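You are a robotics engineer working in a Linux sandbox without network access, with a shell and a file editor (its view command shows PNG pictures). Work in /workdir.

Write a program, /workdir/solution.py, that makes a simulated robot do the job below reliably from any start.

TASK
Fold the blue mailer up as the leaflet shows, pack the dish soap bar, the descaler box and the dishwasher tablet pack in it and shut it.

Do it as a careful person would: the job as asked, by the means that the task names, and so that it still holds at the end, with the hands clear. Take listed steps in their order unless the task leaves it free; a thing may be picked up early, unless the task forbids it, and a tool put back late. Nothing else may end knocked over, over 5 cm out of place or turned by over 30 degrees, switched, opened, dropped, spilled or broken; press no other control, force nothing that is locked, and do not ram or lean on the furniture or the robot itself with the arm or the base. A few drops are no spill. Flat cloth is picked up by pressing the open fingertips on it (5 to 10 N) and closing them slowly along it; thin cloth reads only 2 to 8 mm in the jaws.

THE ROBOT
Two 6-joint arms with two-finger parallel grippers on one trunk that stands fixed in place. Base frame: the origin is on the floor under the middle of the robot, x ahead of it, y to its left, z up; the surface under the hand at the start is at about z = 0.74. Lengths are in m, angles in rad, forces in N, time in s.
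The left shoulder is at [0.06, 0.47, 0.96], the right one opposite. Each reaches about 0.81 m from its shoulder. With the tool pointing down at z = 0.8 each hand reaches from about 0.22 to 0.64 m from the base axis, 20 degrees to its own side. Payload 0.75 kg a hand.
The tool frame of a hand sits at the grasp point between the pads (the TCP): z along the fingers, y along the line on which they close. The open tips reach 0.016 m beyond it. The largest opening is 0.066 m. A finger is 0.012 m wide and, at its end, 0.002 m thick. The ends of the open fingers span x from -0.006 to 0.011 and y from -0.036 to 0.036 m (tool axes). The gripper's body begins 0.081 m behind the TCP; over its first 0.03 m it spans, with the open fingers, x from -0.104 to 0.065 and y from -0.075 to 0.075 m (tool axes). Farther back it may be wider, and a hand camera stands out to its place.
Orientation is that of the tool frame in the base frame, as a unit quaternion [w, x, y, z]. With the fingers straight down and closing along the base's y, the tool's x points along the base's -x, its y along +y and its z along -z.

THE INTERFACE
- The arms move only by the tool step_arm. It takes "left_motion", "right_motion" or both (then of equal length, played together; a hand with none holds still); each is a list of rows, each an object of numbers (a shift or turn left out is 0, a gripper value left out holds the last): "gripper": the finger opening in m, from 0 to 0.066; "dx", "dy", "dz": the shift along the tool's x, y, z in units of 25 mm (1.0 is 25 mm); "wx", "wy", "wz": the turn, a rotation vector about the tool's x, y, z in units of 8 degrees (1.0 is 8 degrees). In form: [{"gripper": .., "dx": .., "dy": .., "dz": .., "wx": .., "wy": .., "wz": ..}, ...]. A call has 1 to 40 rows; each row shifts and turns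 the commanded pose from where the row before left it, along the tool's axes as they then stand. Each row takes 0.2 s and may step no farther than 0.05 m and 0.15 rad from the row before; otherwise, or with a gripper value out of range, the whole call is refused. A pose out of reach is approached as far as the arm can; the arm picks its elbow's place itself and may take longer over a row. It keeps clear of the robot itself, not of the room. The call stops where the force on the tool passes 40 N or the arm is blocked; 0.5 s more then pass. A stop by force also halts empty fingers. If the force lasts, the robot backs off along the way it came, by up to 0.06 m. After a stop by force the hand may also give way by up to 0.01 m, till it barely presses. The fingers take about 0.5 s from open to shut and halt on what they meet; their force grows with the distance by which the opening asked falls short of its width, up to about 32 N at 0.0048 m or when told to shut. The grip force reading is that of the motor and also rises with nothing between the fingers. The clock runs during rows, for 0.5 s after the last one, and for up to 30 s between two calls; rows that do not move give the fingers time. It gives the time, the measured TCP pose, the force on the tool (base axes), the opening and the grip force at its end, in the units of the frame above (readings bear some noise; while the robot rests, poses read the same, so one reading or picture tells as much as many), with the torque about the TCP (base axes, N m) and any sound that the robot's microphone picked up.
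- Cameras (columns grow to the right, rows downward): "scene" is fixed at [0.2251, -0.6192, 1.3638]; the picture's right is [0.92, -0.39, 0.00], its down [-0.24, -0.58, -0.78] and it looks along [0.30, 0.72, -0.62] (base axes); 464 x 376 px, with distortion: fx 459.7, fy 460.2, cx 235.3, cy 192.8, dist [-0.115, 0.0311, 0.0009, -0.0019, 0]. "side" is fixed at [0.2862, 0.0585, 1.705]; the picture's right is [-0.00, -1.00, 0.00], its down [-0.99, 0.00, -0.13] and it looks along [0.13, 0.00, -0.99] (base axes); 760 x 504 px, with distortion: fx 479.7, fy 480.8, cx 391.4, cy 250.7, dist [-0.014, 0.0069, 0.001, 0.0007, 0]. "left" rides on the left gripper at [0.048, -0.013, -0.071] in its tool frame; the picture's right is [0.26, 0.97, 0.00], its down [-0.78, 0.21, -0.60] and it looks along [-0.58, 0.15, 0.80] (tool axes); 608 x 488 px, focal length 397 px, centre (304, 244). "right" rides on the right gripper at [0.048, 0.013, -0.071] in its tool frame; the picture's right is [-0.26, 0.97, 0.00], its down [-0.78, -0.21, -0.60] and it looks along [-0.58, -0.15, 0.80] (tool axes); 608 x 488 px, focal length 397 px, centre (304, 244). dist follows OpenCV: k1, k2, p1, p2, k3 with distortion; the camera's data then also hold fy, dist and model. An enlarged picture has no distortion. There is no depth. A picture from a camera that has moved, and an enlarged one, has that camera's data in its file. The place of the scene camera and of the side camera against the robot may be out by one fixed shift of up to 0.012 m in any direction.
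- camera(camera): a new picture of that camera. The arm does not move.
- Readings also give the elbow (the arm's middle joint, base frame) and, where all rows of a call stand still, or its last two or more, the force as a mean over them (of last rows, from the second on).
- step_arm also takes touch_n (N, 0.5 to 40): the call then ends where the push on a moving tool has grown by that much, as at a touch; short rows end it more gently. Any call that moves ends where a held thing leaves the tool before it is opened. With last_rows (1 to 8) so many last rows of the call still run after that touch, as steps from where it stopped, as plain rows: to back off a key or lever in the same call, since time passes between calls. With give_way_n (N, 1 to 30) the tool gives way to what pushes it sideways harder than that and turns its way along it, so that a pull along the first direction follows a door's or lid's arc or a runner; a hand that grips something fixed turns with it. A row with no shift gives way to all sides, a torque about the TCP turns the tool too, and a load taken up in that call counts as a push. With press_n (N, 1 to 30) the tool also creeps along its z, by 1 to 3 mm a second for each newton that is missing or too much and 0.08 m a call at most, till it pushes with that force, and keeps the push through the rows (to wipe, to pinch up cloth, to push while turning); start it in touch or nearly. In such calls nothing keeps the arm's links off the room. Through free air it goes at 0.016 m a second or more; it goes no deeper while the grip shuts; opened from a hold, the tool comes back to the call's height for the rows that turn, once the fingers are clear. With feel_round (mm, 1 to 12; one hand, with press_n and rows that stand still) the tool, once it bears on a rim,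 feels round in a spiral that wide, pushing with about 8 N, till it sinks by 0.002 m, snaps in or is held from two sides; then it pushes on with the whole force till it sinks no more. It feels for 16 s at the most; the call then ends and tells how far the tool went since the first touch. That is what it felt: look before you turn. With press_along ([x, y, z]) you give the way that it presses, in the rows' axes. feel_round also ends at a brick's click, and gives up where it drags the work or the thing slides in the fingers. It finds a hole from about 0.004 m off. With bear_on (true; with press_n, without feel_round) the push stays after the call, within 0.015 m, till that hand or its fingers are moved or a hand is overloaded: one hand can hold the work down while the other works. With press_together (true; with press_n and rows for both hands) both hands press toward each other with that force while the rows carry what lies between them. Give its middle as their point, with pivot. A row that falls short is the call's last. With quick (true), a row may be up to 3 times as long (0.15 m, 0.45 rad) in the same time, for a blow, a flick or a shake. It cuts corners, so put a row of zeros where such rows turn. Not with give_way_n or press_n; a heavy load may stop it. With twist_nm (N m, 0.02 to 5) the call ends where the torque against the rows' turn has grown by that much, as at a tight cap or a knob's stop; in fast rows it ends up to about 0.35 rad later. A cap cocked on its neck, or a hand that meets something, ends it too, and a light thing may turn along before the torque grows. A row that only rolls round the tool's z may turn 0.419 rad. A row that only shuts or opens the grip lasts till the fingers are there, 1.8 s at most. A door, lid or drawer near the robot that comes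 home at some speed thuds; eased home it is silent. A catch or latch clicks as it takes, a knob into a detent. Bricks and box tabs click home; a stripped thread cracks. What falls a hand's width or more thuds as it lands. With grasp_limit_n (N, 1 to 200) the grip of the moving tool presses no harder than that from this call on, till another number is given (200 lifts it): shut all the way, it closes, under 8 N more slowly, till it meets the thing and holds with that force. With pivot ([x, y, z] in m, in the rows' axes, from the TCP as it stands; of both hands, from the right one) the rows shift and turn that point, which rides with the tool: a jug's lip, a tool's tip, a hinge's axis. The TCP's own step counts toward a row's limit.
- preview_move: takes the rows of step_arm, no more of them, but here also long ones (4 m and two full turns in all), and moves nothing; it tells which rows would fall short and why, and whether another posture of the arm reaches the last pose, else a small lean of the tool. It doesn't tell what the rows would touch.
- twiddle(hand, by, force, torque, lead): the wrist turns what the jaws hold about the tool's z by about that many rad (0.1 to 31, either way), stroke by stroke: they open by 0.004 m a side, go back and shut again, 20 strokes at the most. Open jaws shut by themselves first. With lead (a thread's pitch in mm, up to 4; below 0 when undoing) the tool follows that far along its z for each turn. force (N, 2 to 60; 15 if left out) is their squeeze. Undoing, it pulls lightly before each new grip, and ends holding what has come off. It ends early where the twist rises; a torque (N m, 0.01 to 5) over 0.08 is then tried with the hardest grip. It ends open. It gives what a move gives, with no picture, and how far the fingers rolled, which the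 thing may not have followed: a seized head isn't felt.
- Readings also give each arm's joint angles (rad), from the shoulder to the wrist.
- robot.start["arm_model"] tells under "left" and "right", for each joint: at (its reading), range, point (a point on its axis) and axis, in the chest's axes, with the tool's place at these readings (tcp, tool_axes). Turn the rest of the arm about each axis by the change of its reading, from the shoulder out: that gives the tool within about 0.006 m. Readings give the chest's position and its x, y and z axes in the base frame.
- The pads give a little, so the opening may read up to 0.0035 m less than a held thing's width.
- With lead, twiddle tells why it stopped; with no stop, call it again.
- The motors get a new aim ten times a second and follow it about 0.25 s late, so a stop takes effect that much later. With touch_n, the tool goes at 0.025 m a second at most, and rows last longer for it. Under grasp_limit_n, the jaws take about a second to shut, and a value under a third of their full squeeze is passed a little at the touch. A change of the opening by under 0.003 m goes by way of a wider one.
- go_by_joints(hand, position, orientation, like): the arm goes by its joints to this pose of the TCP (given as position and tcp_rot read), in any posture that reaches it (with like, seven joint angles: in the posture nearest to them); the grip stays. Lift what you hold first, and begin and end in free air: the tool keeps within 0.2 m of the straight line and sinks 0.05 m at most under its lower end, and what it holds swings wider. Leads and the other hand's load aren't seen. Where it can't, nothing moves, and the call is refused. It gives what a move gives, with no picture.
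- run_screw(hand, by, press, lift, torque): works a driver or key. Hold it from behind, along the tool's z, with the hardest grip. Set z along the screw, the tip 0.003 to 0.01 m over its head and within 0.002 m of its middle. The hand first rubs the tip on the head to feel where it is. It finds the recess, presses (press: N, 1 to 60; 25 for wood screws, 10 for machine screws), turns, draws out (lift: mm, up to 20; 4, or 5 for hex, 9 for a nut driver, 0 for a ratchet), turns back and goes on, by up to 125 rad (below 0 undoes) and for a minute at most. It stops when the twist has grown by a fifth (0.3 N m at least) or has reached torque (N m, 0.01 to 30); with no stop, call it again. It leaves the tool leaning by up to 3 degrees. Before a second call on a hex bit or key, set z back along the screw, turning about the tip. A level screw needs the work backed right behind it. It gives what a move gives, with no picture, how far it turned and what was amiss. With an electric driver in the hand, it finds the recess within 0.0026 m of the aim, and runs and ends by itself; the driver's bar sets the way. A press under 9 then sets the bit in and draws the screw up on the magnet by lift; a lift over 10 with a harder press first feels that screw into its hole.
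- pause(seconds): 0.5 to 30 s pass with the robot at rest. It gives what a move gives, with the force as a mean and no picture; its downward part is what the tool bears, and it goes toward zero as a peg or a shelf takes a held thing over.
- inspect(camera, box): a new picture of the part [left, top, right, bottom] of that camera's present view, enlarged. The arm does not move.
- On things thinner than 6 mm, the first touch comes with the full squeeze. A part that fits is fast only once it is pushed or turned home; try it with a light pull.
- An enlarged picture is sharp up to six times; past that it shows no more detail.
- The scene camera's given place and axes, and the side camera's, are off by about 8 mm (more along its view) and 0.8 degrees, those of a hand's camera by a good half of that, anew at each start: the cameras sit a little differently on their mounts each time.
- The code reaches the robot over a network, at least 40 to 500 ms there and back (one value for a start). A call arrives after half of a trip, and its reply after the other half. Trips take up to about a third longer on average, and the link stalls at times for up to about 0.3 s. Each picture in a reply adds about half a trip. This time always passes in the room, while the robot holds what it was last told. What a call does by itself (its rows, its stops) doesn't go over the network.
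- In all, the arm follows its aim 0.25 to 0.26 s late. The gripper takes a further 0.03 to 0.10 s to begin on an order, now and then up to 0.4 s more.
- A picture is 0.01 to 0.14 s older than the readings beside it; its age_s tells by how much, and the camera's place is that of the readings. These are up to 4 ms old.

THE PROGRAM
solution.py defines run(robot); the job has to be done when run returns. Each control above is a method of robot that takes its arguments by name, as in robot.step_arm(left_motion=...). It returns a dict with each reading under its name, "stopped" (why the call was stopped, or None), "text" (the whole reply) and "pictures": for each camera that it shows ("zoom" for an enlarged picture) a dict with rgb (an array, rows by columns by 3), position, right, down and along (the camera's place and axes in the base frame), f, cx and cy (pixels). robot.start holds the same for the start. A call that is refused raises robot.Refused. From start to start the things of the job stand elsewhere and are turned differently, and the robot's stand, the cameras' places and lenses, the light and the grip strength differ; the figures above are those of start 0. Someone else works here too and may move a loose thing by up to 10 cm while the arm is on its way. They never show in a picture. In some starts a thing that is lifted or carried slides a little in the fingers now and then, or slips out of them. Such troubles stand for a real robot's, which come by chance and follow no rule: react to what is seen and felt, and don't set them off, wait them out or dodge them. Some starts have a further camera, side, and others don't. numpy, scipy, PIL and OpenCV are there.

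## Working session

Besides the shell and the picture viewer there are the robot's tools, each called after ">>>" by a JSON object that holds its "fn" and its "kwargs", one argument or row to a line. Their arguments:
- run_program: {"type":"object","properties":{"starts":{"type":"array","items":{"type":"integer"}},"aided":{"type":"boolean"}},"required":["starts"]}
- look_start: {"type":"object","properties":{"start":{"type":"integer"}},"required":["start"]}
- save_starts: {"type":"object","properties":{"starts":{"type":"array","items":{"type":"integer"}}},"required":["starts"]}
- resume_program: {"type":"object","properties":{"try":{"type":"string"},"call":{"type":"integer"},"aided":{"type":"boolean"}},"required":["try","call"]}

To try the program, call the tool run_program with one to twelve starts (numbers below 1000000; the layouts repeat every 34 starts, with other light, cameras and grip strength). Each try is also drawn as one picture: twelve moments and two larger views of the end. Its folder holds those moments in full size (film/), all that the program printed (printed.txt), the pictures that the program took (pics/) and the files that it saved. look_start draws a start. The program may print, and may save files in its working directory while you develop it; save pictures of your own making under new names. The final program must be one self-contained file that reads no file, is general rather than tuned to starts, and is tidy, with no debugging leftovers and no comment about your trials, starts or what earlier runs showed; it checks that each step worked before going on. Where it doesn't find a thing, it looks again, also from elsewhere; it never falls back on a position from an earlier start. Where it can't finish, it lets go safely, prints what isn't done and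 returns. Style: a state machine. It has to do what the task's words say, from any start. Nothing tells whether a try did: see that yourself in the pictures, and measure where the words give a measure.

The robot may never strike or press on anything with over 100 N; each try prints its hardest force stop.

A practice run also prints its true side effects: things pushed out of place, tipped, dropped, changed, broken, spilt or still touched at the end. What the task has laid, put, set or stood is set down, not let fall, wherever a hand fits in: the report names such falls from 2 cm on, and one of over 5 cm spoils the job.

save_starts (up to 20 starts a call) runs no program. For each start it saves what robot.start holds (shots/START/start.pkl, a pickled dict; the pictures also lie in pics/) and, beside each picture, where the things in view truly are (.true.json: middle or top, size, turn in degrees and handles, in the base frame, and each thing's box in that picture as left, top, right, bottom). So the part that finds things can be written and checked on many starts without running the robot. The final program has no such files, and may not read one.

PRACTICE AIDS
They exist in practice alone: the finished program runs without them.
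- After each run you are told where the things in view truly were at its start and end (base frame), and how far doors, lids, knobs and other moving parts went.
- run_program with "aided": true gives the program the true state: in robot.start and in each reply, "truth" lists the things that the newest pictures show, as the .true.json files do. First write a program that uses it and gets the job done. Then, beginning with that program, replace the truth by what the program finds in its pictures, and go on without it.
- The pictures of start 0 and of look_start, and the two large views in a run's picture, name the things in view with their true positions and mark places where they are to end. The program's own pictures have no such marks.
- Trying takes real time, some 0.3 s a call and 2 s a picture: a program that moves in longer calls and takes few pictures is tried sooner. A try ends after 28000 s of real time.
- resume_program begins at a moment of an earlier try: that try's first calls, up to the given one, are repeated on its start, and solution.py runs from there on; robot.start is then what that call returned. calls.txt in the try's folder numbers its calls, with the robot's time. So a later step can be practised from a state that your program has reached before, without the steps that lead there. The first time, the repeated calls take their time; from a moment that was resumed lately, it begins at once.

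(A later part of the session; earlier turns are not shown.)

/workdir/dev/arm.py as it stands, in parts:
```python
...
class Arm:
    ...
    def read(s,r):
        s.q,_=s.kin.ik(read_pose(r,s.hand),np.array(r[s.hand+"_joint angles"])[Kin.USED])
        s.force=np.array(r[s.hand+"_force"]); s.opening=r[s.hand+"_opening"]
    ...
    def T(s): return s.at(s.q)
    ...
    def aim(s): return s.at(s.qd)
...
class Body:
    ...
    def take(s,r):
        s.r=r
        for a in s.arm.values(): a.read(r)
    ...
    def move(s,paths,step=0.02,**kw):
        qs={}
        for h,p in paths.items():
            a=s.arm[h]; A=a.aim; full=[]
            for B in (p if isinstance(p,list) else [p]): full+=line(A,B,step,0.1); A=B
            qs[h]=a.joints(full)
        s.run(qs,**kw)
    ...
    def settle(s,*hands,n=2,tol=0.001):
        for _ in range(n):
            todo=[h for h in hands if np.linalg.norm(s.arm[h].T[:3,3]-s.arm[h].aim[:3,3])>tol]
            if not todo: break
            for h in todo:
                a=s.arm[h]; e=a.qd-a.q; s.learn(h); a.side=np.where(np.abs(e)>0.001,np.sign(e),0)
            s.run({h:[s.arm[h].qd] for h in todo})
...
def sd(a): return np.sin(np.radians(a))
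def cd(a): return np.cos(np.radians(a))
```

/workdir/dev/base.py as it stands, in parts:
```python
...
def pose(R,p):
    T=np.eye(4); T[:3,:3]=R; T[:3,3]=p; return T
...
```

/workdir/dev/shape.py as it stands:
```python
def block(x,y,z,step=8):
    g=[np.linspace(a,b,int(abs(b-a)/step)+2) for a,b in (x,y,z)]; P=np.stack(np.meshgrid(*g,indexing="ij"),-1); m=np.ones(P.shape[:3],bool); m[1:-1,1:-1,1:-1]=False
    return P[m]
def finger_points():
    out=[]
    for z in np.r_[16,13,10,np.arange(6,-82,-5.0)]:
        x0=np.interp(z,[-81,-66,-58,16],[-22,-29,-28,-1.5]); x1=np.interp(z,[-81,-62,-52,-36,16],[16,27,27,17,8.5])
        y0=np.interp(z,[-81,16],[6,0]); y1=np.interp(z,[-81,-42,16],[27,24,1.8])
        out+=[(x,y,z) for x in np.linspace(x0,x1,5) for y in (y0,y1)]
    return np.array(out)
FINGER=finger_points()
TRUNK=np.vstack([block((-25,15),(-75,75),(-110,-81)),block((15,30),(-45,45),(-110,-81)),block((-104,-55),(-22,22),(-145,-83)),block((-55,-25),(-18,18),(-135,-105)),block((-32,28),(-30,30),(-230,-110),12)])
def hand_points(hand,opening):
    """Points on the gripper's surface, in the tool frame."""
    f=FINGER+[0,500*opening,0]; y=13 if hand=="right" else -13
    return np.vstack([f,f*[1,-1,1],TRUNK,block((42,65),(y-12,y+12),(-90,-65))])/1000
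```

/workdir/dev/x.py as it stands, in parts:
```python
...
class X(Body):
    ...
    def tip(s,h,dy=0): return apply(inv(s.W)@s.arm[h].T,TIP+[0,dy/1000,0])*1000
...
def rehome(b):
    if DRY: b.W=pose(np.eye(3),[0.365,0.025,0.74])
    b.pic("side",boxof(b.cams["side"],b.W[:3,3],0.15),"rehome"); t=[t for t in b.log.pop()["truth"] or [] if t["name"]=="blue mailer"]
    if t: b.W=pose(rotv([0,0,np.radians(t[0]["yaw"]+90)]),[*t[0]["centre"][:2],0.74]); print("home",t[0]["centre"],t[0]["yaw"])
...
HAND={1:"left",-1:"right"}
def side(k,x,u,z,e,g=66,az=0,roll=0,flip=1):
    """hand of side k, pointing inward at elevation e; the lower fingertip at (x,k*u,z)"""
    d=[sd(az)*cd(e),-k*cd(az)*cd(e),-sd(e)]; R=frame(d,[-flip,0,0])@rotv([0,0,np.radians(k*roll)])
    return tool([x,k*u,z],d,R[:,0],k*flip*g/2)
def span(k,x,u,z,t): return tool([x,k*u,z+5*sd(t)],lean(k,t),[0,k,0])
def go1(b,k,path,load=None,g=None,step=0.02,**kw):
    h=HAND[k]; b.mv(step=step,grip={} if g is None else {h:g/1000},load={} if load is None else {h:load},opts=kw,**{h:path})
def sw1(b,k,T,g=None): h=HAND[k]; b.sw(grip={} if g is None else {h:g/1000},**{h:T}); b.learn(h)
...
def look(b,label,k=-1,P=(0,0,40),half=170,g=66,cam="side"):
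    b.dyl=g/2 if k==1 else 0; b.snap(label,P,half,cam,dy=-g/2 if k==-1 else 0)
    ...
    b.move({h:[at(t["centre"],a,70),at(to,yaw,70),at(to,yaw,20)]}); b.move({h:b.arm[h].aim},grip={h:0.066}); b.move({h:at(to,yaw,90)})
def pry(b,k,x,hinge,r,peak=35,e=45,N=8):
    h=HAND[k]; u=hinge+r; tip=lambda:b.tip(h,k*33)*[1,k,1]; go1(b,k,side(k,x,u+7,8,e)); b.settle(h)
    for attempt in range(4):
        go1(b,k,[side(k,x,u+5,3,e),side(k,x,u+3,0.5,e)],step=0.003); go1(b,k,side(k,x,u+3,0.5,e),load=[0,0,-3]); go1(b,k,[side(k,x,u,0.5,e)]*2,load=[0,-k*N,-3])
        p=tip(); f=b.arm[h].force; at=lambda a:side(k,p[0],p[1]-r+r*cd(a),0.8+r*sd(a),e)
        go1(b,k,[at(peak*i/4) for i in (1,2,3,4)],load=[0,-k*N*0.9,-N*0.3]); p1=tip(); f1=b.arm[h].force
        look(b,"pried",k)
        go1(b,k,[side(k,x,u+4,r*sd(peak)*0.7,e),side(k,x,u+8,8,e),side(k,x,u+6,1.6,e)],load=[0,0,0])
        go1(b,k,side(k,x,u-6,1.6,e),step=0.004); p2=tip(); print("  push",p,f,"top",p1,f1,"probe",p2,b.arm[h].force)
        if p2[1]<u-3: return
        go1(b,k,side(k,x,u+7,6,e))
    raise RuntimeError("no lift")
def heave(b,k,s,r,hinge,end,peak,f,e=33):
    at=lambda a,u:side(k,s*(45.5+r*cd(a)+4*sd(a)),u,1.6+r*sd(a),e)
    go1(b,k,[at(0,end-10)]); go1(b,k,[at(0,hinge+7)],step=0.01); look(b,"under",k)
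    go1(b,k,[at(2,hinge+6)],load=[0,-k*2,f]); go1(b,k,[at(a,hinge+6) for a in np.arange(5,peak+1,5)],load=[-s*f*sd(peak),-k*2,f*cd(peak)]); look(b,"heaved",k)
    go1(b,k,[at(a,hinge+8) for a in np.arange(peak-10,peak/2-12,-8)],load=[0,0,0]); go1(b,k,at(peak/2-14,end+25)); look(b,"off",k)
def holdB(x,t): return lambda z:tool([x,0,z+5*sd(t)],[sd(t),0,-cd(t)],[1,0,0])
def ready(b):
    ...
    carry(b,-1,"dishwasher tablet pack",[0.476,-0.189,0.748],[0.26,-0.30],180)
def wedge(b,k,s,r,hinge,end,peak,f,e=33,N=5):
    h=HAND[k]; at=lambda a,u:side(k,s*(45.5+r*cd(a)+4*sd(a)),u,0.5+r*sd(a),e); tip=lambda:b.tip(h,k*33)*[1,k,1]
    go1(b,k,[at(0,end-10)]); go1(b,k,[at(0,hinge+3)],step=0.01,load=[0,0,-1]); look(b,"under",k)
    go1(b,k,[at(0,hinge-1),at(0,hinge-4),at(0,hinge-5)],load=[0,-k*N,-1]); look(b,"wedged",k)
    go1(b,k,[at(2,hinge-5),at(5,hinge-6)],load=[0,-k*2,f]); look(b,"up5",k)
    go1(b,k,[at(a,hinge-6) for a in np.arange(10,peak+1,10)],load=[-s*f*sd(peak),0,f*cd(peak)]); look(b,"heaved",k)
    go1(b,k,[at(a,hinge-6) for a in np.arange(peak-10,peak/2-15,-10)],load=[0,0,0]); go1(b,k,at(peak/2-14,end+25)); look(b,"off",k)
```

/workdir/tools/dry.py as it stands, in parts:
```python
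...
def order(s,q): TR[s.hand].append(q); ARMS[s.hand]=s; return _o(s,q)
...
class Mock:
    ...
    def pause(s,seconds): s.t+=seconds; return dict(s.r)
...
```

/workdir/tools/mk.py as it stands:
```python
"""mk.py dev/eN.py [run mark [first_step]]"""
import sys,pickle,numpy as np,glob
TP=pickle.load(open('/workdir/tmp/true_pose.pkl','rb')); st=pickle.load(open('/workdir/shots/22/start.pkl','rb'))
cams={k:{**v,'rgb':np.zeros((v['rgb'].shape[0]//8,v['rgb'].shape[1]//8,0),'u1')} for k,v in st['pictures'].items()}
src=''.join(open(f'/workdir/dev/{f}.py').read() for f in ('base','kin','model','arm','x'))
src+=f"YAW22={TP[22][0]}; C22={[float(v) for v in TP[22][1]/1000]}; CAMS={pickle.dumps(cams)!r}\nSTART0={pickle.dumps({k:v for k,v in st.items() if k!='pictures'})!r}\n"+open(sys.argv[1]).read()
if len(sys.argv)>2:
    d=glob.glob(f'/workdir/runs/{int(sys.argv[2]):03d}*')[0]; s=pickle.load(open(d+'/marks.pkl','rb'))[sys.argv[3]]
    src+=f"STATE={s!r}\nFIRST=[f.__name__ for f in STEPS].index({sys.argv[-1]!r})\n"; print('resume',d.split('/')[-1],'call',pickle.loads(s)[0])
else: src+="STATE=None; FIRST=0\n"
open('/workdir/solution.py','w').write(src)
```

>>> {"fn": "run_program", "kwargs": {
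  "starts": [22],
  "aided": true
}}

```text
start 22: the program ran to its end; ended at 111 s after 85 calls; force stops 0; side effects: parcel is still touched; picture: runs/021_start22/film.png
truly, at the start (base frame, m): blue mailer middle [0.305, 0.025, 0.741], turned -91.0 degrees; dish soap bar middle [0.287, 0.337, 0.749], turned -31.0 degrees; blue mailer inside top [0.309, 0.025, 0.743], turned -91.0 degrees; descaler box middle [0.521, 0.192, 0.748], turned -110.0 degrees; dishwasher tablet pack middle [0.476, -0.189, 0.748], turned -54.0 degrees; vent tube middle [0.442, 0.425, 0.8], turned -90.0 degrees; vent tube middle [0.372, 0.425, 0.8], turned -90.0 degrees; vent tube middle [0.512, 0.425, 0.8], turned -90.0 degrees; blue mailer right wall top middle [0.303, -0.125, 0.741], turned to -0.0 degrees (shut 90.0, open 0.0); blue mailer right outer wall middle [0.304, -0.09, 0.741], turned to -0.0 degrees (shut 90.0, open 0.0); blue mailer right back ear middle [0.379, -0.075, 0.741], turned to 0.0 degrees (shut 90.0, open 0.0); blue mailer right inner wall middle [0.303, -0.159, 0.741], turned to -0.0 degrees (shut 90.0, open 0.0); blue mailer right front ear middle [0.229, -0.074, 0.741], turned to -0.0 degrees (shut 90.0, open 0.0); blue mailer right lid wing middle [0.456, -0.071, 0.741], turned to 0.0 degrees (shut 90.0, open 0.0); blue mailer back wall middle [0.382, 0.024, 0.741], turned to -0.0 degrees (shut 90.0, open 0.0); blue mailer front wall middle [0.228, 0.026, 0.741], turned to 0.0 degrees (shut 90.0, open 0.0)
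truly, at the end (base frame, m): blue mailer middle [0.358, 0.025, 0.741], turned -92.0 degrees; dish soap bar middle [0.287, 0.337, 0.749], turned -31.0 degrees; blue mailer inside top [0.362, 0.025, 0.743], turned -92.0 degrees; descaler box middle [0.521, 0.192, 0.748], turned -110.0 degrees; dishwasher tablet pack middle [0.26, -0.302, 0.748], turned 0.0 degrees; blue mailer right lid wing middle [0.489, -0.075, 0.797], turned to -1.4 degrees (shut 90.0, open 0.0); blue mailer right back ear middle [0.419, -0.075, 0.765], turned to 28.5 degrees (shut 90.0, open 0.0); blue mailer front wall middle [0.281, 0.028, 0.742], turned to 0.1 degrees (shut 90.0, open 0.0); blue mailer back wall middle [0.43, 0.022, 0.759], turned to 32.5 degrees (shut 90.0, open 0.0); blue mailer left outer wall middle [0.362, 0.14, 0.742], turned to 0.5 degrees (shut 90.0, open 0.0); blue mailer right wall top middle [0.352, -0.125, 0.742], turned to 0.6 degrees (shut 90.0, open 0.0); blue mailer right front ear middle [0.279, -0.068, 0.754], turned to 38.6 degrees (shut 90.0, open 0.0); blue mailer right outer wall middle [0.353, -0.09, 0.742], turned to 0.1 degrees (shut 90.0, open 0.0); blue mailer left front ear middle [0.286, 0.127, 0.742], turned to 0.5 degrees (shut 90.0, open 0.0); blue mailer right inner wall middle [0.35, -0.159, 0.742], turned to -0.0 degrees (shut 90.0, open 0.0); blue mailer left back ear middle [0.432, 0.122, 0.758], turned to 0.3 degrees (shut 90.0, open 0.0)
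truly, parts that move: blue mailer right wall top turns from 90 (shut) to 0 (open) degrees: -0 at the start, -0 to 0.7 on the way, 0.6 at the end; blue mailer right outer wall turns from 90 (shut) to 0 (open) degrees: -0 at the start, -0.1 to 0.3 on the way, 0.1 at the end; blue mailer right back ear turns from 90 (shut) to 0 (open) degrees: 0 at the start, 0 to 61.2 on the way, 28.5 at the end; blue mailer right inner wall turns from 90 (shut) to 0 (open) degrees: -0 at the start, -0 to -0 on the way, -0 at the end; blue mailer right front ear turns from 90 (shut) to 0 (open) degrees: -0 at the start, -0 to 172 on the way, 38.6 at the end; blue mailer right lid wing turns from 90 (shut) to 0 (open) degrees: 0 at the start, -2.6 to 0.1 on the way, -1.4 at the end; blue mailer back wall turns from 90 (shut) to 0 (open) degrees: -0 at the start, -0 to 76.8 on the way, 32.5 at the end; blue mailer front wall turns from 90 (shut) to 0 (open) degrees: 0 at the start, 0 to 0.4 on the way, 0.1 at the end
home [0.361, 0.025, 0.742] -91.0
pried L -0 46 5 / -1 -1 24 R -77 -107 29 / 0 -8 3 | M[-1  0  1] y-2 t0 Rfront ear=44
  push [-73.3 119.    0.4] [ -0.7 -15.4   9.6] top [-76.5 106.9  28.6] [ 0.1 -8.   3.2] probe [-73.5 115.3   2. ] [-2.1 -1.6  1.3]
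175 L -1 46 5 / 0 -2 23 R -71 -47 9 / -0 -2 3 | M[-1  0  1] y-2 t0 Rfront ear=168
off L -1 46 5 / -0 -1 23 R -72 -91 33 / 1 2 -3 | M[-1  0  1] y-2 t0 Rfront ear=86
pressed L -0 46 5 / -0 -2 22 R -71 -56 5 / 1 1 12 | M[-1  0  1] y-2 t0 Rfront ear=172
off L -0 46 5 / -0 -1 23 R -73 -91 32 / 2 2 -3 | M[-1  0  1] y-2 t0 Rfront ear=102
rev50 L -0 46 5 / -1 -0 22 R -75 -91 39 / -2 -0 9 | M[-1  0  1] y-2 t0 Rfront ear=70
off L -0 46 5 / -1 -1 24 R -75 -59 38 / -2 -1 6 | M[-1  1  1] y-2 t0 Rfront ear=116
rev5 L -0 47 5 / -1 1 23 R -71 -112 7 / 1 0 2 | M[0 1 1] y-2 t0 Rfront ear=7
off L -0 47 5 / -0 -1 23 R -73 -67 28 / -2 -4 0 | M[0 1 1] y-2 t0 Rfront ear=38
pried L 1 2 6 / 2 -1 24 R 72 -100 36 / 3 -5 3 | M[0 0 1] y-1 t0 Rback ear=61 Rfront ear=38
  push [ 72.2 120.8   0.5] [  0.2 -14.5   5.1] top [ 71.7 100.5  36.4] [ 3.1 -5.1  2.7] probe [ 71.7 114.2   1.5] [-3.4 -2.3  1.1]
under L 1 1 6 / 4 0 24 R 96 -90 1 / -3 -6 6 | M[0 0 1] y-1 t0 Rback ear=24 Rfront ear=38
wedged L 1 2 6 / 1 2 24 R 95 -79 1 / -4 -14 5 | M[0 0 1] y0 t0 Rback ear=35 Rfront ear=38 back=2 lid=-3
up5 L 1 2 6 / 3 2 25 R 96 -77 3 / 2 -6 -8 | M[1 1 1] y0 t0 Rback ear=36 Rfront ear=38 back=5 lid=-6
heaved L -3 0 6 / -1 4 28 R 50 -84 41 / 8 -4 -3 | M[-6 -2  1] y-5 t0 Rback ear=34 Rfront ear=38 Rwing=-3 back=77 lid=-7
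off L -1 1 6 / 2 2 25 R 86 -144 30 / 4 1 -2 | M[-3  0  1] y-2 t0 Rback ear=28 Rfront ear=39 back=32
marks {'ready': 0, 'drag': 2, 'park': 12, 'hold': 19, 'ear': 25, 'rev': 47, 'back': 57, 'end': 85}
```

```bash
cd /workdir; cat > dev/e10.py <<'E'
def creep(b):
    k=-1;x=-72; arc=lambda a,r=32,d=2:side(k,x,79.9+r*cd(a)+d*sd(a),1.4+r*sd(a)-d*cd(a),40,0)
    go1(b,k,[side(k,86,160,40,45),side(k,x,150,30,45,0)],g=0); go1(b,k,[side(k,x,125,8,42,0),arc(20)])
    for t in (0.5,5,15,30):
        go1(b,k,[arc(a) for a in range(30,101,10)],step=0.015); b.take(b.robot.pause(seconds=t)); look(b,f"hold{t}",k,g=0)
        go1(b,k,[arc(a) for a in range(90,25,-15)],step=0.015); look(b,"off",k,g=0)
    b.take(b.robot.pause(seconds=10)); look(b,"later",k,g=0)
def bk(a,u,r=52,off=0,e=33):
    d=2+5*sd(a)+off
    return side(-1,45.5+r*cd(a)+d*sd(a),u,1.4+r*sd(a)-d*cd(a),e,0)
def back2(b):
    go1(b,-1,[side(-1,-72,150,30,40,0),side(-1,140,160,40,30,0),bk(20,140,113,e=25),bk(20,78,113,e=25)]); look(b,"under",g=0)
    U=lambda a:np.interp(a,[50,100],[78,66])
    for t in (0.5,20):
        go1(b,-1,[bk(a,U(a),113,e=25) for a in range(30,101,10)],load=[-1.5,0,0]); b.take(b.robot.pause(seconds=t)); look(b,f"hold{t}",g=0)
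        go1(b,-1,[bk(a,U(a),113,e=25) for a in range(90,29,-10)],load=[0,0,0],step=0.03); look(b,"off",g=0)
STEPS=[creep,back2]
E
python3 tools/mk.py dev/e10.py 21 end creep && python3 tools/dry.py
```

```text
resume 021_start22 call 85

dry ok 15 calls 113 s
```

>>> {"fn": "resume_program", "kwargs": {
  "try": "021_start22",
  "call": 85,
  "aided": true
}}

```text
start 22: the program ran to its end; ended at 229 s after 36 calls; force stops 0; side effects: parcel is still touched; picture: runs/022_start22/film.png
truly, at the start (base frame, m): blue mailer middle [0.305, 0.025, 0.741], turned -91.0 degrees; dish soap bar middle [0.287, 0.337, 0.749], turned -31.0 degrees; blue mailer inside top [0.309, 0.025, 0.743], turned -91.0 degrees; descaler box middle [0.521, 0.192, 0.748], turned -110.0 degrees; dishwasher tablet pack middle [0.476, -0.189, 0.748], turned -54.0 degrees; vent tube middle [0.442, 0.425, 0.8], turned -90.0 degrees; vent tube middle [0.372, 0.425, 0.8], turned -90.0 degrees; vent tube middle [0.512, 0.425, 0.8], turned -90.0 degrees; blue mailer right wall top middle [0.303, -0.125, 0.741], turned to -0.0 degrees (shut 90.0, open 0.0); blue mailer right outer wall middle [0.304, -0.09, 0.741], turned to -0.0 degrees (shut 90.0, open 0.0); blue mailer right back ear middle [0.379, -0.075, 0.741], turned to 0.0 degrees (shut 90.0, open 0.0); blue mailer right inner wall middle [0.303, -0.159, 0.741], turned to -0.0 degrees (shut 90.0, open 0.0); blue mailer right front ear middle [0.229, -0.074, 0.741], turned to -0.0 degrees (shut 90.0, open 0.0); blue mailer right lid wing middle [0.456, -0.071, 0.741], turned to 0.0 degrees (shut 90.0, open 0.0); blue mailer back wall middle [0.382, 0.024, 0.741], turned to -0.0 degrees (shut 90.0,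 open 0.0); blue mailer front wall middle [0.228, 0.026, 0.741], turned to 0.0 degrees (shut 90.0, open 0.0)
truly, at the end (base frame, m): blue mailer middle [0.356, 0.026, 0.741], turned -94.0 degrees; dish soap bar middle [0.287, 0.337, 0.749], turned -31.0 degrees; blue mailer inside top [0.36, 0.026, 0.743], turned -94.0 degrees; descaler box middle [0.521, 0.192, 0.748], turned -110.0 degrees; dishwasher tablet pack middle [0.258, -0.302, 0.748], turned 0.0 degrees; blue mailer right lid wing middle [0.459, -0.076, 0.826], turned to 1.5 degrees (shut 90.0, open 0.0); blue mailer front wall middle [0.28, 0.031, 0.742], turned to 0.0 degrees (shut 90.0, open 0.0); blue mailer back wall middle [0.421, 0.022, 0.766], turned to 52.1 degrees (shut 90.0, open 0.0); blue mailer lid middle [0.467, 0.019, 0.826], turned to 1.1 degrees (shut 90.0, open 0.0); blue mailer right back ear middle [0.407, -0.075, 0.77], turned to 25.4 degrees (shut 90.0, open 0.0); blue mailer right front ear middle [0.275, -0.059, 0.758], turned to 58.0 degrees (shut 90.0, open 0.0); blue mailer right outer wall middle [0.349, -0.089, 0.741], turned to 0.0 degrees (shut 90.0, open 0.0); blue mailer left outer wall middle [0.364, 0.141, 0.742], turned to 0.2 degrees (shut 90.0, open 0.0); blue mailer tuck flap middle [0.51, 0.016, 0.884], turned to -0.8 degrees (shut 90.0, open 0.0); blue mailer left front ear middle [0.288, 0.13, 0.742], turned to 0.2 degrees (shut 90.0, open 0.0); blue mailer left back ear middle [0.427, 0.121, 0.765], turned to 0.2 degrees (shut 90.0, open 0.0)
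truly, parts that move: blue mailer right wall top turns from 90 (shut) to 0 (open) degrees: -0 at the start, -0 to 0.7 on the way, 0.5 at the end; blue mailer right outer wall turns from 90 (shut) to 0 (open) degrees: -0 at the start, -0.1 to 0.2 on the way, 0 at the end; blue mailer right back ear turns from 90 (shut) to 0 (open) degrees: 0 at the start, 0 to 56.2 on the way, 25.4 at the end; blue mailer right inner wall turns from 90 (shut) to 0 (open) degrees: -0 at the start, -0 to -0 on the way, -0 at the end; blue mailer right front ear turns from 90 (shut) to 0 (open) degrees: -0 at the start, -0 to 172 on the way, 58 at the end; blue mailer right lid wing turns from 90 (shut) to 0 (open) degrees: 0 at the start, -2.3 to 9.3 on the way, 1.5 at the end; blue mailer back wall turns from 90 (shut) to 0 (open) degrees: -0 at the start, -0 to 96.6 on the way, 52.1 at the end; blue mailer front wall turns from 90 (shut) to 0 (open) degrees: 0 at the start, 0 to 0.4 on the way, 0 at the end
hold0.5 L -3 1 6 / -0 2 25 R -71 -77 33 / -1 -2 2 | M[-4  2  1] y-4 t0 Rback ear=26 Rfront ear=90 back=32
off L -3 1 6 / 0 3 26 R -72 -107 17 / 1 1 1 | M[-4  2  1] y-4 t0 Rback ear=26 Rfront ear=58 back=32
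hold5 L -3 1 6 / 0 2 25 R -72 -76 33 / -2 -2 1 | M[-4  2  1] y-4 t0 Rback ear=26 Rfront ear=91 back=32
off L -3 1 6 / 0 1 26 R -71 -106 17 / 1 1 1 | M[-4  2  1] y-4 t0 Rback ear=26 Rfront ear=58 back=32
hold15 L -3 1 6 / 0 2 26 R -71 -75 34 / -1 -1 1 | M[-4  2  1] y-4 t0 Rback ear=26 Rfront ear=93 back=32
off L -3 1 6 / -0 2 25 R -72 -106 16 / 0 1 2 | M[-4  2  1] y-4 t0 Rback ear=26 Rfront ear=58 back=32
hold30 L -3 0 6 / 0 2 26 R -71 -74 33 / -1 -1 0 | M[-4  1  1] y-4 t0 Rback ear=26 Rfront ear=95 back=32
off L -3 0 6 / 0 2 25 R -71 -107 17 / 0 2 1 | M[-4  1  1] y-4 t0 Rback ear=26 Rfront ear=58 back=32
later L -3 0 6 / -0 2 26 R -72 -108 15 / 0 -0 0 | M[-4  1  1] y-4 t0 Rback ear=26 Rfront ear=58 back=32
under L -3 0 6 / 0 2 25 R 158 -82 39 / -3 -4 2 | M[-5  1  1] y-4 t0 Rback ear=26 Rfront ear=58 Rwing=2 back=34
hold0.5 L -3 0 6 / -0 2 26 R 31 -64 113 / 4 2 -3 | M[-5  1  1] y-4 t0 Rback ear=26 Rfront ear=58 Rwing=9 back=94 lid=7
off L -3 0 6 / 0 2 25 R 148 -77 56 / -2 -1 3 | M[-5  1  1] y-4 t0 Rback ear=26 Rfront ear=58 back=42
hold20 L -3 0 6 / -0 2 26 R 28 -64 115 / 2 1 -1 | M[-5  1  1] y-4 t0 Rback ear=25 Rfront ear=58 Rwing=9 back=97 lid=4
off L -3 0 6 / -0 3 24 R 145 -77 54 / -4 -2 1 | M[-5  1  1] y-4 t0 Rback ear=25 Rfront ear=58 Rwing=2 back=52
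marks {'creep': 85, 'back2': 109, 'end': 121}
```

```bash
cd /workdir
python3 - <<'E'
s=open('/workdir/dev/x.py').read()
i=s.index("def pry("); j=s.index("def heave(")
s=s[:i]+'''def pry(b,k,x,hinge,r,peak=24,e=45,N=6):
    h=HAND[k]; u=hinge+r; tip=lambda:b.tip(h,k*33)*[1,k,1]; go1(b,k,side(k,x,u+7,8,e)); b.settle(h)
    for attempt in range(4):
        go1(b,k,[side(k,x,u+5,3,e),side(k,x,u+3,0.5,e)],step=0.003); go1(b,k,side(k,x,u+3,0.5,e),load=[0,0,-3]); go1(b,k,[side(k,x,u,0.5,e)]*2,load=[0,-k*N,-3])
        p=tip(); f=b.arm[h].force; at=lambda a:side(k,p[0],p[1]-r+r*cd(a),0.8+r*sd(a),e)
        go1(b,k,[at(peak*i/4) for i in (1,2,3,4)],load=[0,-k*N*0.5,-1]); p1=tip(); f1=b.arm[h].force
        look(b,"pried",k)
        go1(b,k,[side(k,x,u+4,r*sd(peak)*0.7,e),side(k,x,u+8,8,e),side(k,x,u+6,0.8,e)],load=[0,0,0])
        go1(b,k,side(k,x,u-7,0.8,e),step=0.004); p2=tip(); print("  push",p,f,"top",p1,f1,"probe",p2,b.arm[h].force)
        if p2[1]<u-3: return
        go1(b,k,side(k,x,u+7,6,e))
    raise RuntimeError("no lift")
'''+s[s.index("def holdB("):]
i=s.index("def wedge(")
s=s[:i]+'''def wedge(b,k,s,r,hinge,end,peak,f,e=33,N=5):
    h=HAND[k]; at=lambda a,u:side(k,s*(45.5+r*cd(a)+4*sd(a)),u,0.5+r*sd(a),e); tip=lambda:b.tip(h,k*33)*[1,k,1]
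    go1(b,k,[at(0,end-10),at(0,hinge+3)],step=0.01,load=[0,0,-1])
    go1(b,k,[at(0,hinge-1),at(0,hinge-4),at(0,hinge-5)],load=[0,-k*N,-1]); look(b,"wedged",k)
    go1(b,k,[at(2,hinge-5),at(5,hinge-6)],load=[0,-k*3,f])
    go1(b,k,[at(a,hinge-6) for a in np.arange(10,peak+1,10)],load=[-s*f*sd(peak),0,f*cd(peak)]); b.take(b.robot.pause(seconds=3)); look(b,"heaved",k)
    go1(b,k,[at(a,hinge-6) for a in np.arange(peak-10,peak/2-15,-10)],load=[0,0,0]); go1(b,k,at(peak/2-14,end+25)); look(b,"off",k)
def hold3(b,k,x,u,t,f,g=66):
    h=HAND[k]; T=lambda z:span(k,x,u,z,t); a=b.arm[h]
    if a.load[2]<-1: b.move({h:a.aim},load={h:[0,0,0]}); b.move({h:pose(np.eye(3),[0,0,0.02])@a.aim})
    b.move({h:pose(np.eye(3),[0,0,max(0,0.74+0.09-a.aim[2,3])])@a.aim})
    sw1(b,k,T(80),g); go1(b,k,T(9)); b.settle(h,n=1); go1(b,k,T(2.8),step=0.003); go1(b,k,T(2.8),load=[0,0,-f])
def stroke(b,k,s,R,a0,a1,f,e0,wait=5):
    def at(a,u=None):
        r=np.interp(a,[30,90],R); e=np.interp(a,[90,150],[e0,45]); d=2+5*sd(a)
        return side(k,s*(45.5+r*cd(a)+d*sd(a)),np.interp(a,[40,100],[75,62]) if u is None else u,1.4+r*sd(a)-d*cd(a),e,0)
    go1(b,k,at(a0,150),g=0); go1(b,k,at(a0))
    go1(b,k,[at(a) for a in np.arange(a0+10,91,10)],load=[-s*f,0,0]); look(b,"mid",k,g=0)
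    go1(b,k,[at(a) for a in np.linspace(100,a1,7)],load=[-s*f*sd(a1),0,f*cd(a1)]); b.take(b.robot.pause(seconds=wait)); look(b,"peak",k,g=0)
    go1(b,k,[at(a) for a in np.arange(a1-10,60,-10)],load=[0,0,0],step=0.03); go1(b,k,at(70,150)); look(b,"off",k,g=0)
'''
open('/workdir/dev/x.py','w').write(s)
E
cat > dev/e11.py <<'E'
def front1(b):
    sw1(b,-1,side(-1,-72,135,60,45),66); hold3(b,1,0,40,30,20); pry(b,-1,-72,79.9,41); wedge(b,-1,-1,45,79.9,121,60,4)
def front2(b):
    hold3(b,1,58,30,25,22); stroke(b,-1,-1,(53,52),22,152,4,33)
def back1(b):
    go1(b,-1,[side(-1,-60,160,50,45),side(-1,72,150,40,45)],g=66); hold3(b,1,8,30,25,20,50); pry(b,-1,72,79.9,41); wedge(b,-1,1,45,79.9,121,55,4)
def back2(b):
    hold3(b,1,0,175,28,22); stroke(b,-1,1,(125,105),18,152,2,25)
STEPS=[front1,front2,back1,back2]
E
python3 tools/mk.py dev/e11.py 21 hold front1 && python3 tools/dry.py
```

```text
resume 021_start22 call 19

dry ok 66 calls 106 s
```

>>> {"fn": "resume_program", "kwargs": {
  "try": "021_start22",
  "call": 19,
  "aided": true
}}

```text
start 22: the program ran to its end; ended at 72 s after 37 calls; force stops 1, the hardest at 40 N; side effects: parcel is still touched; picture: runs/023_start22/film.png
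truly, at the start (base frame, m): blue mailer middle [0.305, 0.025, 0.741], turned -91.0 degrees; dish soap bar middle [0.287, 0.337, 0.749], turned -31.0 degrees; blue mailer inside top [0.309, 0.025, 0.743], turned -91.0 degrees; descaler box middle [0.521, 0.192, 0.748], turned -110.0 degrees; dishwasher tablet pack middle [0.476, -0.189, 0.748], turned -54.0 degrees; vent tube middle [0.442, 0.425, 0.8], turned -90.0 degrees; vent tube middle [0.372, 0.425, 0.8], turned -90.0 degrees; vent tube middle [0.512, 0.425, 0.8], turned -90.0 degrees; blue mailer right wall top middle [0.303, -0.125, 0.741], turned to -0.0 degrees (shut 90.0, open 0.0); blue mailer right outer wall middle [0.304, -0.09, 0.741], turned to -0.0 degrees (shut 90.0, open 0.0); blue mailer right back ear middle [0.379, -0.075, 0.741], turned to 0.0 degrees (shut 90.0, open 0.0); blue mailer right inner wall middle [0.303, -0.159, 0.741], turned to -0.0 degrees (shut 90.0, open 0.0); blue mailer right front ear middle [0.229, -0.074, 0.741], turned to -0.0 degrees (shut 90.0, open 0.0); blue mailer right lid wing middle [0.456, -0.071, 0.741], turned to 0.0 degrees (shut 90.0, open 0.0); blue mailer back wall middle [0.382, 0.024, 0.741], turned to -0.0 degrees (shut 90.0, open 0.0); blue mailer front wall middle [0.228, 0.026, 0.741], turned to 0.0 degrees (shut 90.0, open 0.0)
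truly, at the end (base frame, m): blue mailer middle [0.367, 0.035, 0.741], turned -91.0 degrees; dish soap bar middle [0.287, 0.337, 0.749], turned -31.0 degrees; blue mailer inside top [0.371, 0.035, 0.743], turned -91.0 degrees; descaler box middle [0.52, 0.2, 0.748], turned -109.0 degrees; dishwasher tablet pack middle [0.258, -0.302, 0.748], turned 0.0 degrees; blue mailer right front ear middle [0.293, -0.063, 0.755], turned to 13.3 degrees (shut 90.0, open 0.0); blue mailer back wall middle [0.444, 0.034, 0.742], turned to 0.0 degrees (shut 90.0, open 0.0); blue mailer left back ear middle [0.444, 0.134, 0.742], turned to 1.4 degrees (shut 90.0, open 0.0); blue mailer left outer wall middle [0.369, 0.15, 0.742], turned to 0.8 degrees (shut 90.0, open 0.0); blue mailer right outer wall middle [0.366, -0.08, 0.742], turned to 0.2 degrees (shut 90.0, open 0.0); blue mailer lid middle [0.52, 0.033, 0.742], turned to 0.1 degrees (shut 90.0, open 0.0); blue mailer right wall top middle [0.365, -0.115, 0.742], turned to 0.4 degrees (shut 90.0, open 0.0); blue mailer front wall middle [0.292, 0.036, 0.751], turned to 16.9 degrees (shut 90.0, open 0.0); blue mailer left lid wing middle [0.52, 0.128, 0.742], turned to 1.3 degrees (shut 90.0, open 0.0); blue mailer right inner wall middle [0.365, -0.149, 0.742], turned to -0.0 degrees (shut 90.0, open 0.0); blue mailer right back ear middle [0.441, -0.066, 0.742], turned to 0.2 degrees (shut 90.0, open 0.0)
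truly, parts that move: blue mailer right wall top turns from 90 (shut) to 0 (open) degrees: -0 at the start, -0 to 0.7 on the way, 0.4 at the end; blue mailer right outer wall turns from 90 (shut) to 0 (open) degrees: -0 at the start, -0.1 to 0.3 on the way, 0.2 at the end; blue mailer right back ear turns from 90 (shut) to 0 (open) degrees: 0 at the start, 0 to 0.2 on the way, 0.2 at the end; blue mailer right inner wall turns from 90 (shut) to 0 (open) degrees: -0 at the start, -0 to -0 on the way, -0 at the end; blue mailer right front ear turns from 90 (shut) to 0 (open) degrees: -0 at the start, -0 to 29.2 on the way, 13.3 at the end; blue mailer right lid wing turns from 90 (shut) to 0 (open) degrees: 0 at the start, 0 to 0.1 on the way, 0.1 at the end; blue mailer back wall turns from 90 (shut) to 0 (open) degrees: -0 at the start, -0 to 0.1 on the way, 0 at the end; blue mailer front wall turns from 90 (shut) to 0 (open) degrees: 0 at the start, 0 to 47 on the way, 16.9 at the end
pried L 1 40 6 / 0 -2 21 R -76 -115 15 / -0 -6 -1 | M[-1  1  1] y-2 t0 Rfront ear=21
  push [-75.4 118.5   0.4] [-1.2 -6.4  1.9] top [-76.4 115.   15.5] [-0.3 -6.4 -0.6] probe [-71.1 115.9   0.4] [-1.8 -2.8  0.5]
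wedged L 1 41 6 / -1 -1 23 R -87 -76 1 / -0 -12 5 | M[-1  1  1] y-2 t0 Rfront ear=28 front=5
heaved L 4 42 8 / 0 -1 24 R -64 -79 33 / -4 -1 -9 | Lback ear=3 Louter=4 M[5 5 6] y2 t3 Rfront ear=29 front=47
off L 4 43 6 / 1 -2 22 R -88 -143 13 / 2 2 -3 | M[4 5 1] y1 t0 Rfront ear=14 front=23
STOP stopped in row 4 (left hand): the force on the tool passed its limit at 40 N (the readings are from after the stop); the commanded pose is now the measured one
ERR stopped
marks {'front1': 19, 'front2': 46}
```

```bash
cd /workdir; tail -12 runs/023_start22/calls.txt | cut -c1-200; python3 - <<'E'
import pickle,numpy as np
np.set_printoptions(precision=3,suppress=True,linewidth=200)
L=pickle.load(open('runs/023_start22/log.pkl','rb'))
for l in L[-8:]:
    if 'r' in l: print(l['r']['time'],l['r']['left_position'],l['r']['left_force'],np.degrees(l['q']['left'][0]).round(1),np.degrees(l['q']['left'][1]).round(1))
E
```

```text
45 61.5 s step_arm
46 61.5 s inspect
47 62.3 s step_arm
48 63.3 s step_arm
49 64.5 s step_arm
50 65.6 s step_arm
51 67.0 s step_arm
52 67.8 s step_arm
53 68.9 s step_arm
54 69.7 s step_arm
55 70.7 s step_arm
56 72.3 s step_arm
63.3 [0.36, 0.0698, 0.779] [2.2, -1.7, -2.6] [ 45.2  35.1 101.6  44.7  29.6 -82. ] [ 45.7  35.1 101.5  44.2  29.6 -81.8]
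64.5 [0.361, 0.069, 0.8274] [0.8, 0.4, -2.9] [ 45.2  29.  100.8  37.7  34.7 -73.8] [ 45.7  28.8 100.9  37.   34.6 -73.1]
65.6 [0.4176, 0.0562, 0.8364] [-3.1, 3.2, 0.3] [ 42.9  36.5  82.9  24.5  46.2 -62. ] [ 43.3  36.6  82.7  23.8  46.3 -61.7]
67.0 [0.4186, 0.0575, 0.7642] [-0.4, 0.9, 1.2] [ 42.9  44.5  83.7  28.   38.5 -67.6] [ 43.3  44.4  83.8  28.4  38.4 -67.9]
67.8 [0.4139, 0.0524, 0.7641] [3.8, -2.8, -2.4] [ 43.5  44.6  83.6  28.8  38.5 -68.5] [ 43.3  44.4  83.8  28.4  38.4 -67.9]
68.9 [0.4131, 0.0533, 0.7595] [-2.1, 4.4, 3.4] [ 43.5  44.9  84.   29.   37.8 -68.7] [ 43.3  45.1  83.7  28.8  37.8 -68.4]
69.7 [0.4127, 0.0523, 0.7594] [0.5, -3.9, 25.1] [ 43.9  45.   83.6  27.3  37.9 -68.6] [ 43.3  45.1  83.7  28.8  37.8 -68.4]
70.7 [0.4127, 0.0523, 0.7594] [0.4, -4.2, 25.3] [ 44.   45.   83.7  27.2  37.7 -68.6] [ 43.3  45.1  83.7  28.8  37.8 -68.4]
```

View /workdir/runs/023_start22/film.png

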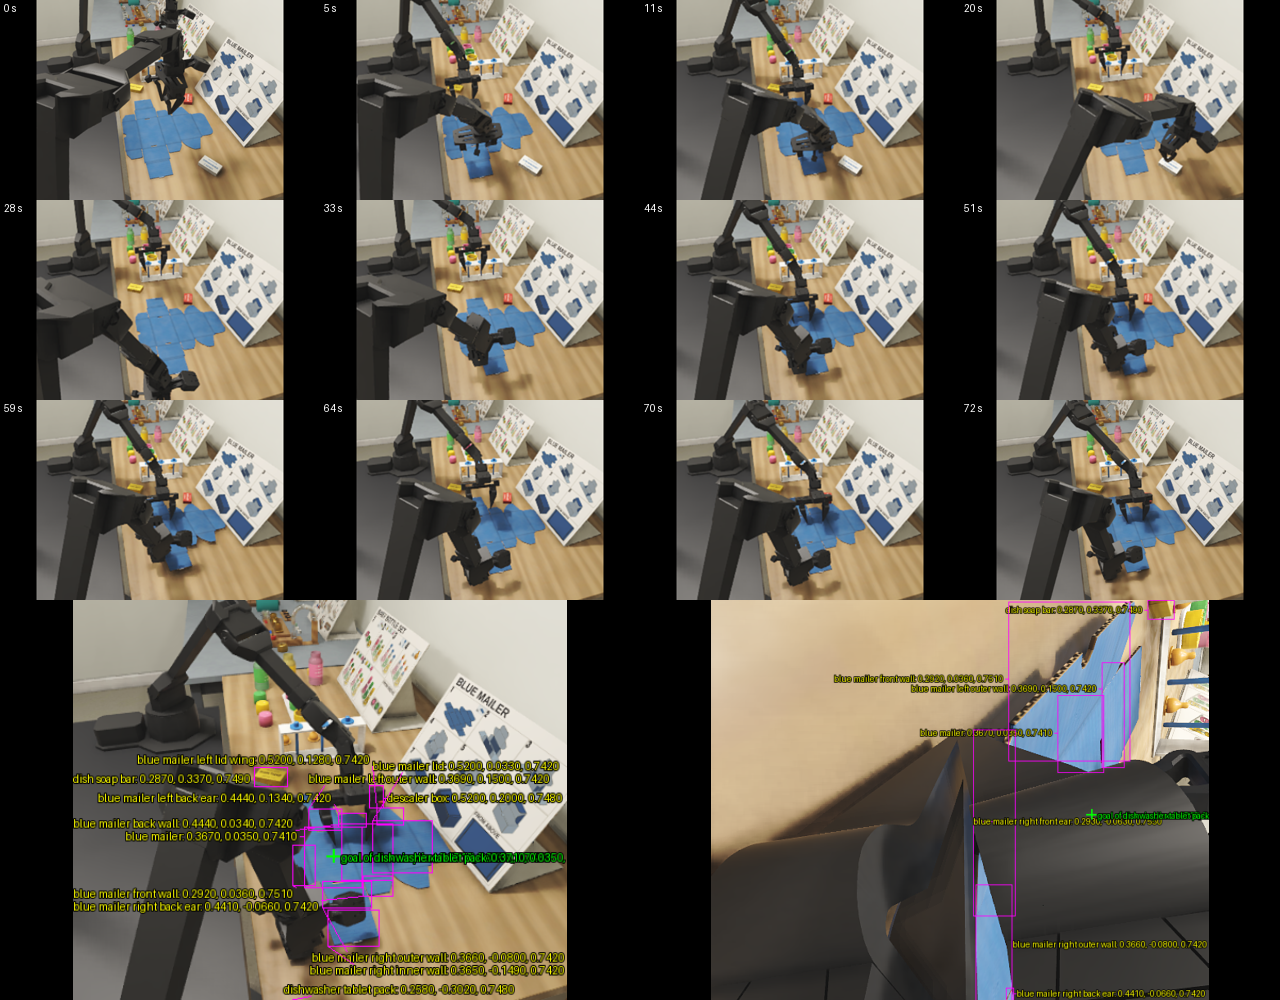

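```bash
cd /workdir; python3 - <<'E'
s=open('/workdir/dev/x.py').read()
s=s[:s.index("def stroke(")]+'''def stroke(b,k,s,R,a0,a1,f,e0,g=0,wait=5):
    def at(a,u=None):
        r=np.interp(a,[30,90],R); e=np.interp(a,[90,150],[e0,45 if g==0 else e0]); d=1+5*sd(a)
        return side(k,s*(45.5+r*cd(a)+d*sd(a)),np.interp(a,[40,100],[73,64]) if u is None else u,1.4+r*sd(a)-d*cd(a),e,g)
    go1(b,k,at(a0,150),g=g); go1(b,k,at(a0))
    go1(b,k,[at(a) for a in np.arange(a0+10,91,10)],load=[-s*f,0,0]); look(b,"mid",k,g=g)
    go1(b,k,[at(a) for a in np.linspace(100,a1,7)],load=[-s*f*sd(a1),0,f*cd(a1)]); b.take(b.robot.pause(seconds=wait)); look(b,"peak",k,g=g)
    go1(b,k,[at(a) for a in np.arange(a1-10,60,-10)],load=[0,0,0],step=0.03); go1(b,k,at(70,150)); look(b,"off",k,g=g)
'''
open('/workdir/dev/x.py','w').write(s)
E
cat > dev/e11.py <<'E'
def front1(b):
    sw1(b,-1,side(-1,-72,135,60,45),66); hold3(b,1,0,5,30,19); pry(b,-1,-72,79.9,41); wedge(b,-1,-1,50,79.9,121,60,3)
def front2(b):
    rehome(b); hold3(b,1,60,15,25,20); stroke(b,-1,-1,(51,51),3,152,3,33,66)
def back1(b):
    rehome(b); go1(b,-1,[side(-1,-60,160,50,45),side(-1,72,150,40,45)],g=66); hold3(b,1,8,5,25,19,50); pry(b,-1,72,79.9,41); wedge(b,-1,1,50,79.9,121,55,3)
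def back2(b):
    rehome(b); hold3(b,1,0,175,28,20); stroke(b,-1,1,(125,105),13,152,2,28)
STEPS=[front1,front2,back1,back2]
E
python3 tools/mk.py dev/e11.py 21 hold front1 && python3 tools/dry.py
```

```text
resume 021_start22 call 19

dry ok 66 calls 107 s
```

>>> {"fn": "resume_program", "kwargs": {
  "try": "021_start22",
  "call": 19,
  "aided": true
}}

```text
start 22: the program ran to its end; ended at 67 s after 33 calls; force stops 1, the hardest at 40 N; side effects: parcel is still touched; parcel right front ear is still touched; picture: runs/024_start22/film.png
truly, at the start (base frame, m): blue mailer middle [0.305, 0.025, 0.741], turned -91.0 degrees; dish soap bar middle [0.287, 0.337, 0.749], turned -31.0 degrees; blue mailer inside top [0.309, 0.025, 0.743], turned -91.0 degrees; descaler box middle [0.521, 0.192, 0.748], turned -110.0 degrees; dishwasher tablet pack middle [0.476, -0.189, 0.748], turned -54.0 degrees; vent tube middle [0.442, 0.425, 0.8], turned -90.0 degrees; vent tube middle [0.372, 0.425, 0.8], turned -90.0 degrees; vent tube middle [0.512, 0.425, 0.8], turned -90.0 degrees; blue mailer right wall top middle [0.303, -0.125, 0.741], turned to -0.0 degrees (shut 90.0, open 0.0); blue mailer right outer wall middle [0.304, -0.09, 0.741], turned to -0.0 degrees (shut 90.0, open 0.0); blue mailer right back ear middle [0.379, -0.075, 0.741], turned to 0.0 degrees (shut 90.0, open 0.0); blue mailer right inner wall middle [0.303, -0.159, 0.741], turned to -0.0 degrees (shut 90.0, open 0.0); blue mailer right front ear middle [0.229, -0.074, 0.741], turned to -0.0 degrees (shut 90.0, open 0.0); blue mailer right lid wing middle [0.456, -0.071, 0.741], turned to 0.0 degrees (shut 90.0, open 0.0); blue mailer back wall middle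 [0.382, 0.024, 0.741], turned to -0.0 degrees (shut 90.0, open 0.0); blue mailer front wall middle [0.228, 0.026, 0.741], turned to 0.0 degrees (shut 90.0, open 0.0)
truly, at the end (base frame, m): blue mailer middle [0.36, 0.027, 0.741], turned -91.0 degrees; dish soap bar middle [0.287, 0.337, 0.749], turned -31.0 degrees; blue mailer inside top [0.364, 0.027, 0.743], turned -91.0 degrees; descaler box middle [0.521, 0.192, 0.748], turned -110.0 degrees; dishwasher tablet pack middle [0.258, -0.302, 0.748], turned 0.0 degrees; blue mailer right front ear middle [0.283, -0.07, 0.747], turned to 14.0 degrees (shut 90.0, open 0.0); blue mailer back wall middle [0.438, 0.025, 0.742], turned to 0.0 degrees (shut 90.0, open 0.0); blue mailer front wall middle [0.284, 0.029, 0.742], turned to 1.3 degrees (shut 90.0, open 0.0); blue mailer right outer wall middle [0.358, -0.088, 0.742], turned to 0.1 degrees (shut 90.0, open 0.0); blue mailer right wall top middle [0.357, -0.123, 0.742], turned to 0.6 degrees (shut 90.0, open 0.0); blue mailer left outer wall middle [0.363, 0.142, 0.742], turned to 0.1 degrees (shut 90.0, open 0.0); blue mailer left back ear middle [0.438, 0.125, 0.742], turned to 0.3 degrees (shut 90.0, open 0.0); blue mailer right inner wall middle [0.356, -0.157, 0.742], turned to -0.0 degrees (shut 90.0, open 0.0); blue mailer left front ear middle [0.288, 0.128, 0.742], turned to 0.1 degrees (shut 90.0, open 0.0); blue mailer right back ear middle [0.433, -0.075, 0.742], turned to 0.1 degrees (shut 90.0, open 0.0); blue mailer left wall top middle [0.364, 0.177, 0.742], turned to 0.6 degrees (shut 90.0, open 0.0)
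truly, parts that move: blue mailer right wall top turns from 90 (shut) to 0 (open) degrees: -0 at the start, -0 to 0.7 on the way, 0.6 at the end; blue mailer right outer wall turns from 90 (shut) to 0 (open) degrees: -0 at the start, -0 to 0.1 on the way, 0.1 at the end; blue mailer right back ear turns from 90 (shut) to 0 (open) degrees: 0 at the start, 0 to 0.1 on the way, 0.1 at the end; blue mailer right inner wall turns from 90 (shut) to 0 (open) degrees: -0 at the start, -0 to -0 on the way, -0 at the end; blue mailer right front ear turns from 90 (shut) to 0 (open) degrees: -0 at the start, -0 to 33.3 on the way, 14 at the end; blue mailer right lid wing turns from 90 (shut) to 0 (open) degrees: 0 at the start, 0 to 0 on the way, 0 at the end; blue mailer back wall turns from 90 (shut) to 0 (open) degrees: -0 at the start, -0 to -0 on the way, 0 at the end; blue mailer front wall turns from 90 (shut) to 0 (open) degrees: 0 at the start, 0 to 2.5 on the way, 1.3 at the end
pried L 3 6 6 / -1 -1 20 R -72 -115 15 / 0 -6 -2 | M[0 1 1] y-1 t0 Rfront ear=22
  push [-71.5 119.4   0.5] [ -1.4 -12.5  10.1] top [-72.2 115.2  15.4] [ 0.2 -6.4 -1.8] probe [-69.  118.7   0.4] [ -5.7 -11.4  11.5]
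pried L 3 6 6 / -0 -2 21 R -83 -107 15 / -0 -0 -4 | M[-1  2  1] y-1 t0 Rfront ear=31 front=2
  push [-77.4 114.5   0.5] [-1.2 -3.   0.5] top [-82.9 106.9  15.3] [-0.2 -0.2 -3.6] probe [-68.  118.8   0.3] [ -4.6 -11.9  11.7]
pried L 3 6 6 / 0 -2 22 R -87 -104 16 / 1 -1 -3 | M[-1  2  1] y-1 t0 Rfront ear=33 front=2
  push [-81.  113.2   0.5] [-2.4 -1.2  1.4] top [-87.1 104.4  15.7] [ 0.8 -0.7 -2.9] probe [-67.9 117.7   0.5] [ -1.9 -11.6  11.3]
STOP stopped in row 6 (right hand): the force on the tool passed its limit at 40 N (the readings are from after the stop); the commanded pose is now the measured one
ERR stopped
marks {'front1': 19}
```

```bash
cd /workdir
python3 - <<'E'
s=open('/workdir/dev/x.py').read()
s=s.replace("peak=24,e=45,N=6","peak=25,e=33,N=6")
s=s.replace("""        go1(b,k,[side(k,x,u+4,r*sd(peak)*0.7,e),side(k,x,u+8,8,e),side(k,x,u+6,0.8,e)],load=[0,0,0])
        go1(b,k,side(k,x,u-7,0.8,e),step=0.004)""","""        go1(b,k,[side(k,x,u+4,r*sd(peak)*0.7,e),side(k,x,u+8,8,e),side(k,x,u+6,1.5,e)],load=[0,0,0])
        go1(b,k,side(k,x,u-7,1.5,e),step=0.004,load=[0,-k*1,0])""")
s=s.replace("go1(b,k,[at(0,end-10),at(0,hinge+3)],step=0.01,load=[0,0,-1])","go1(b,k,[at(1.5,end-10),at(1,hinge+4)],step=0.01,load=[0,-k*2,0])")
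open('/workdir/dev/x.py','w').write(s)
E
sed -i 's/side(-1,-72,135,60,45)/side(-1,-72,135,60,33)/; s/side(-1,-60,160,50,45),side(-1,72,150,40,45)/side(-1,-60,160,50,33),side(-1,72,150,40,33)/' dev/e11.py
python3 tools/mk.py dev/e11.py 21 hold front1 && python3 tools/dry.py
```

```text
resume 021_start22 call 19

dry ok 66 calls 107 s
```

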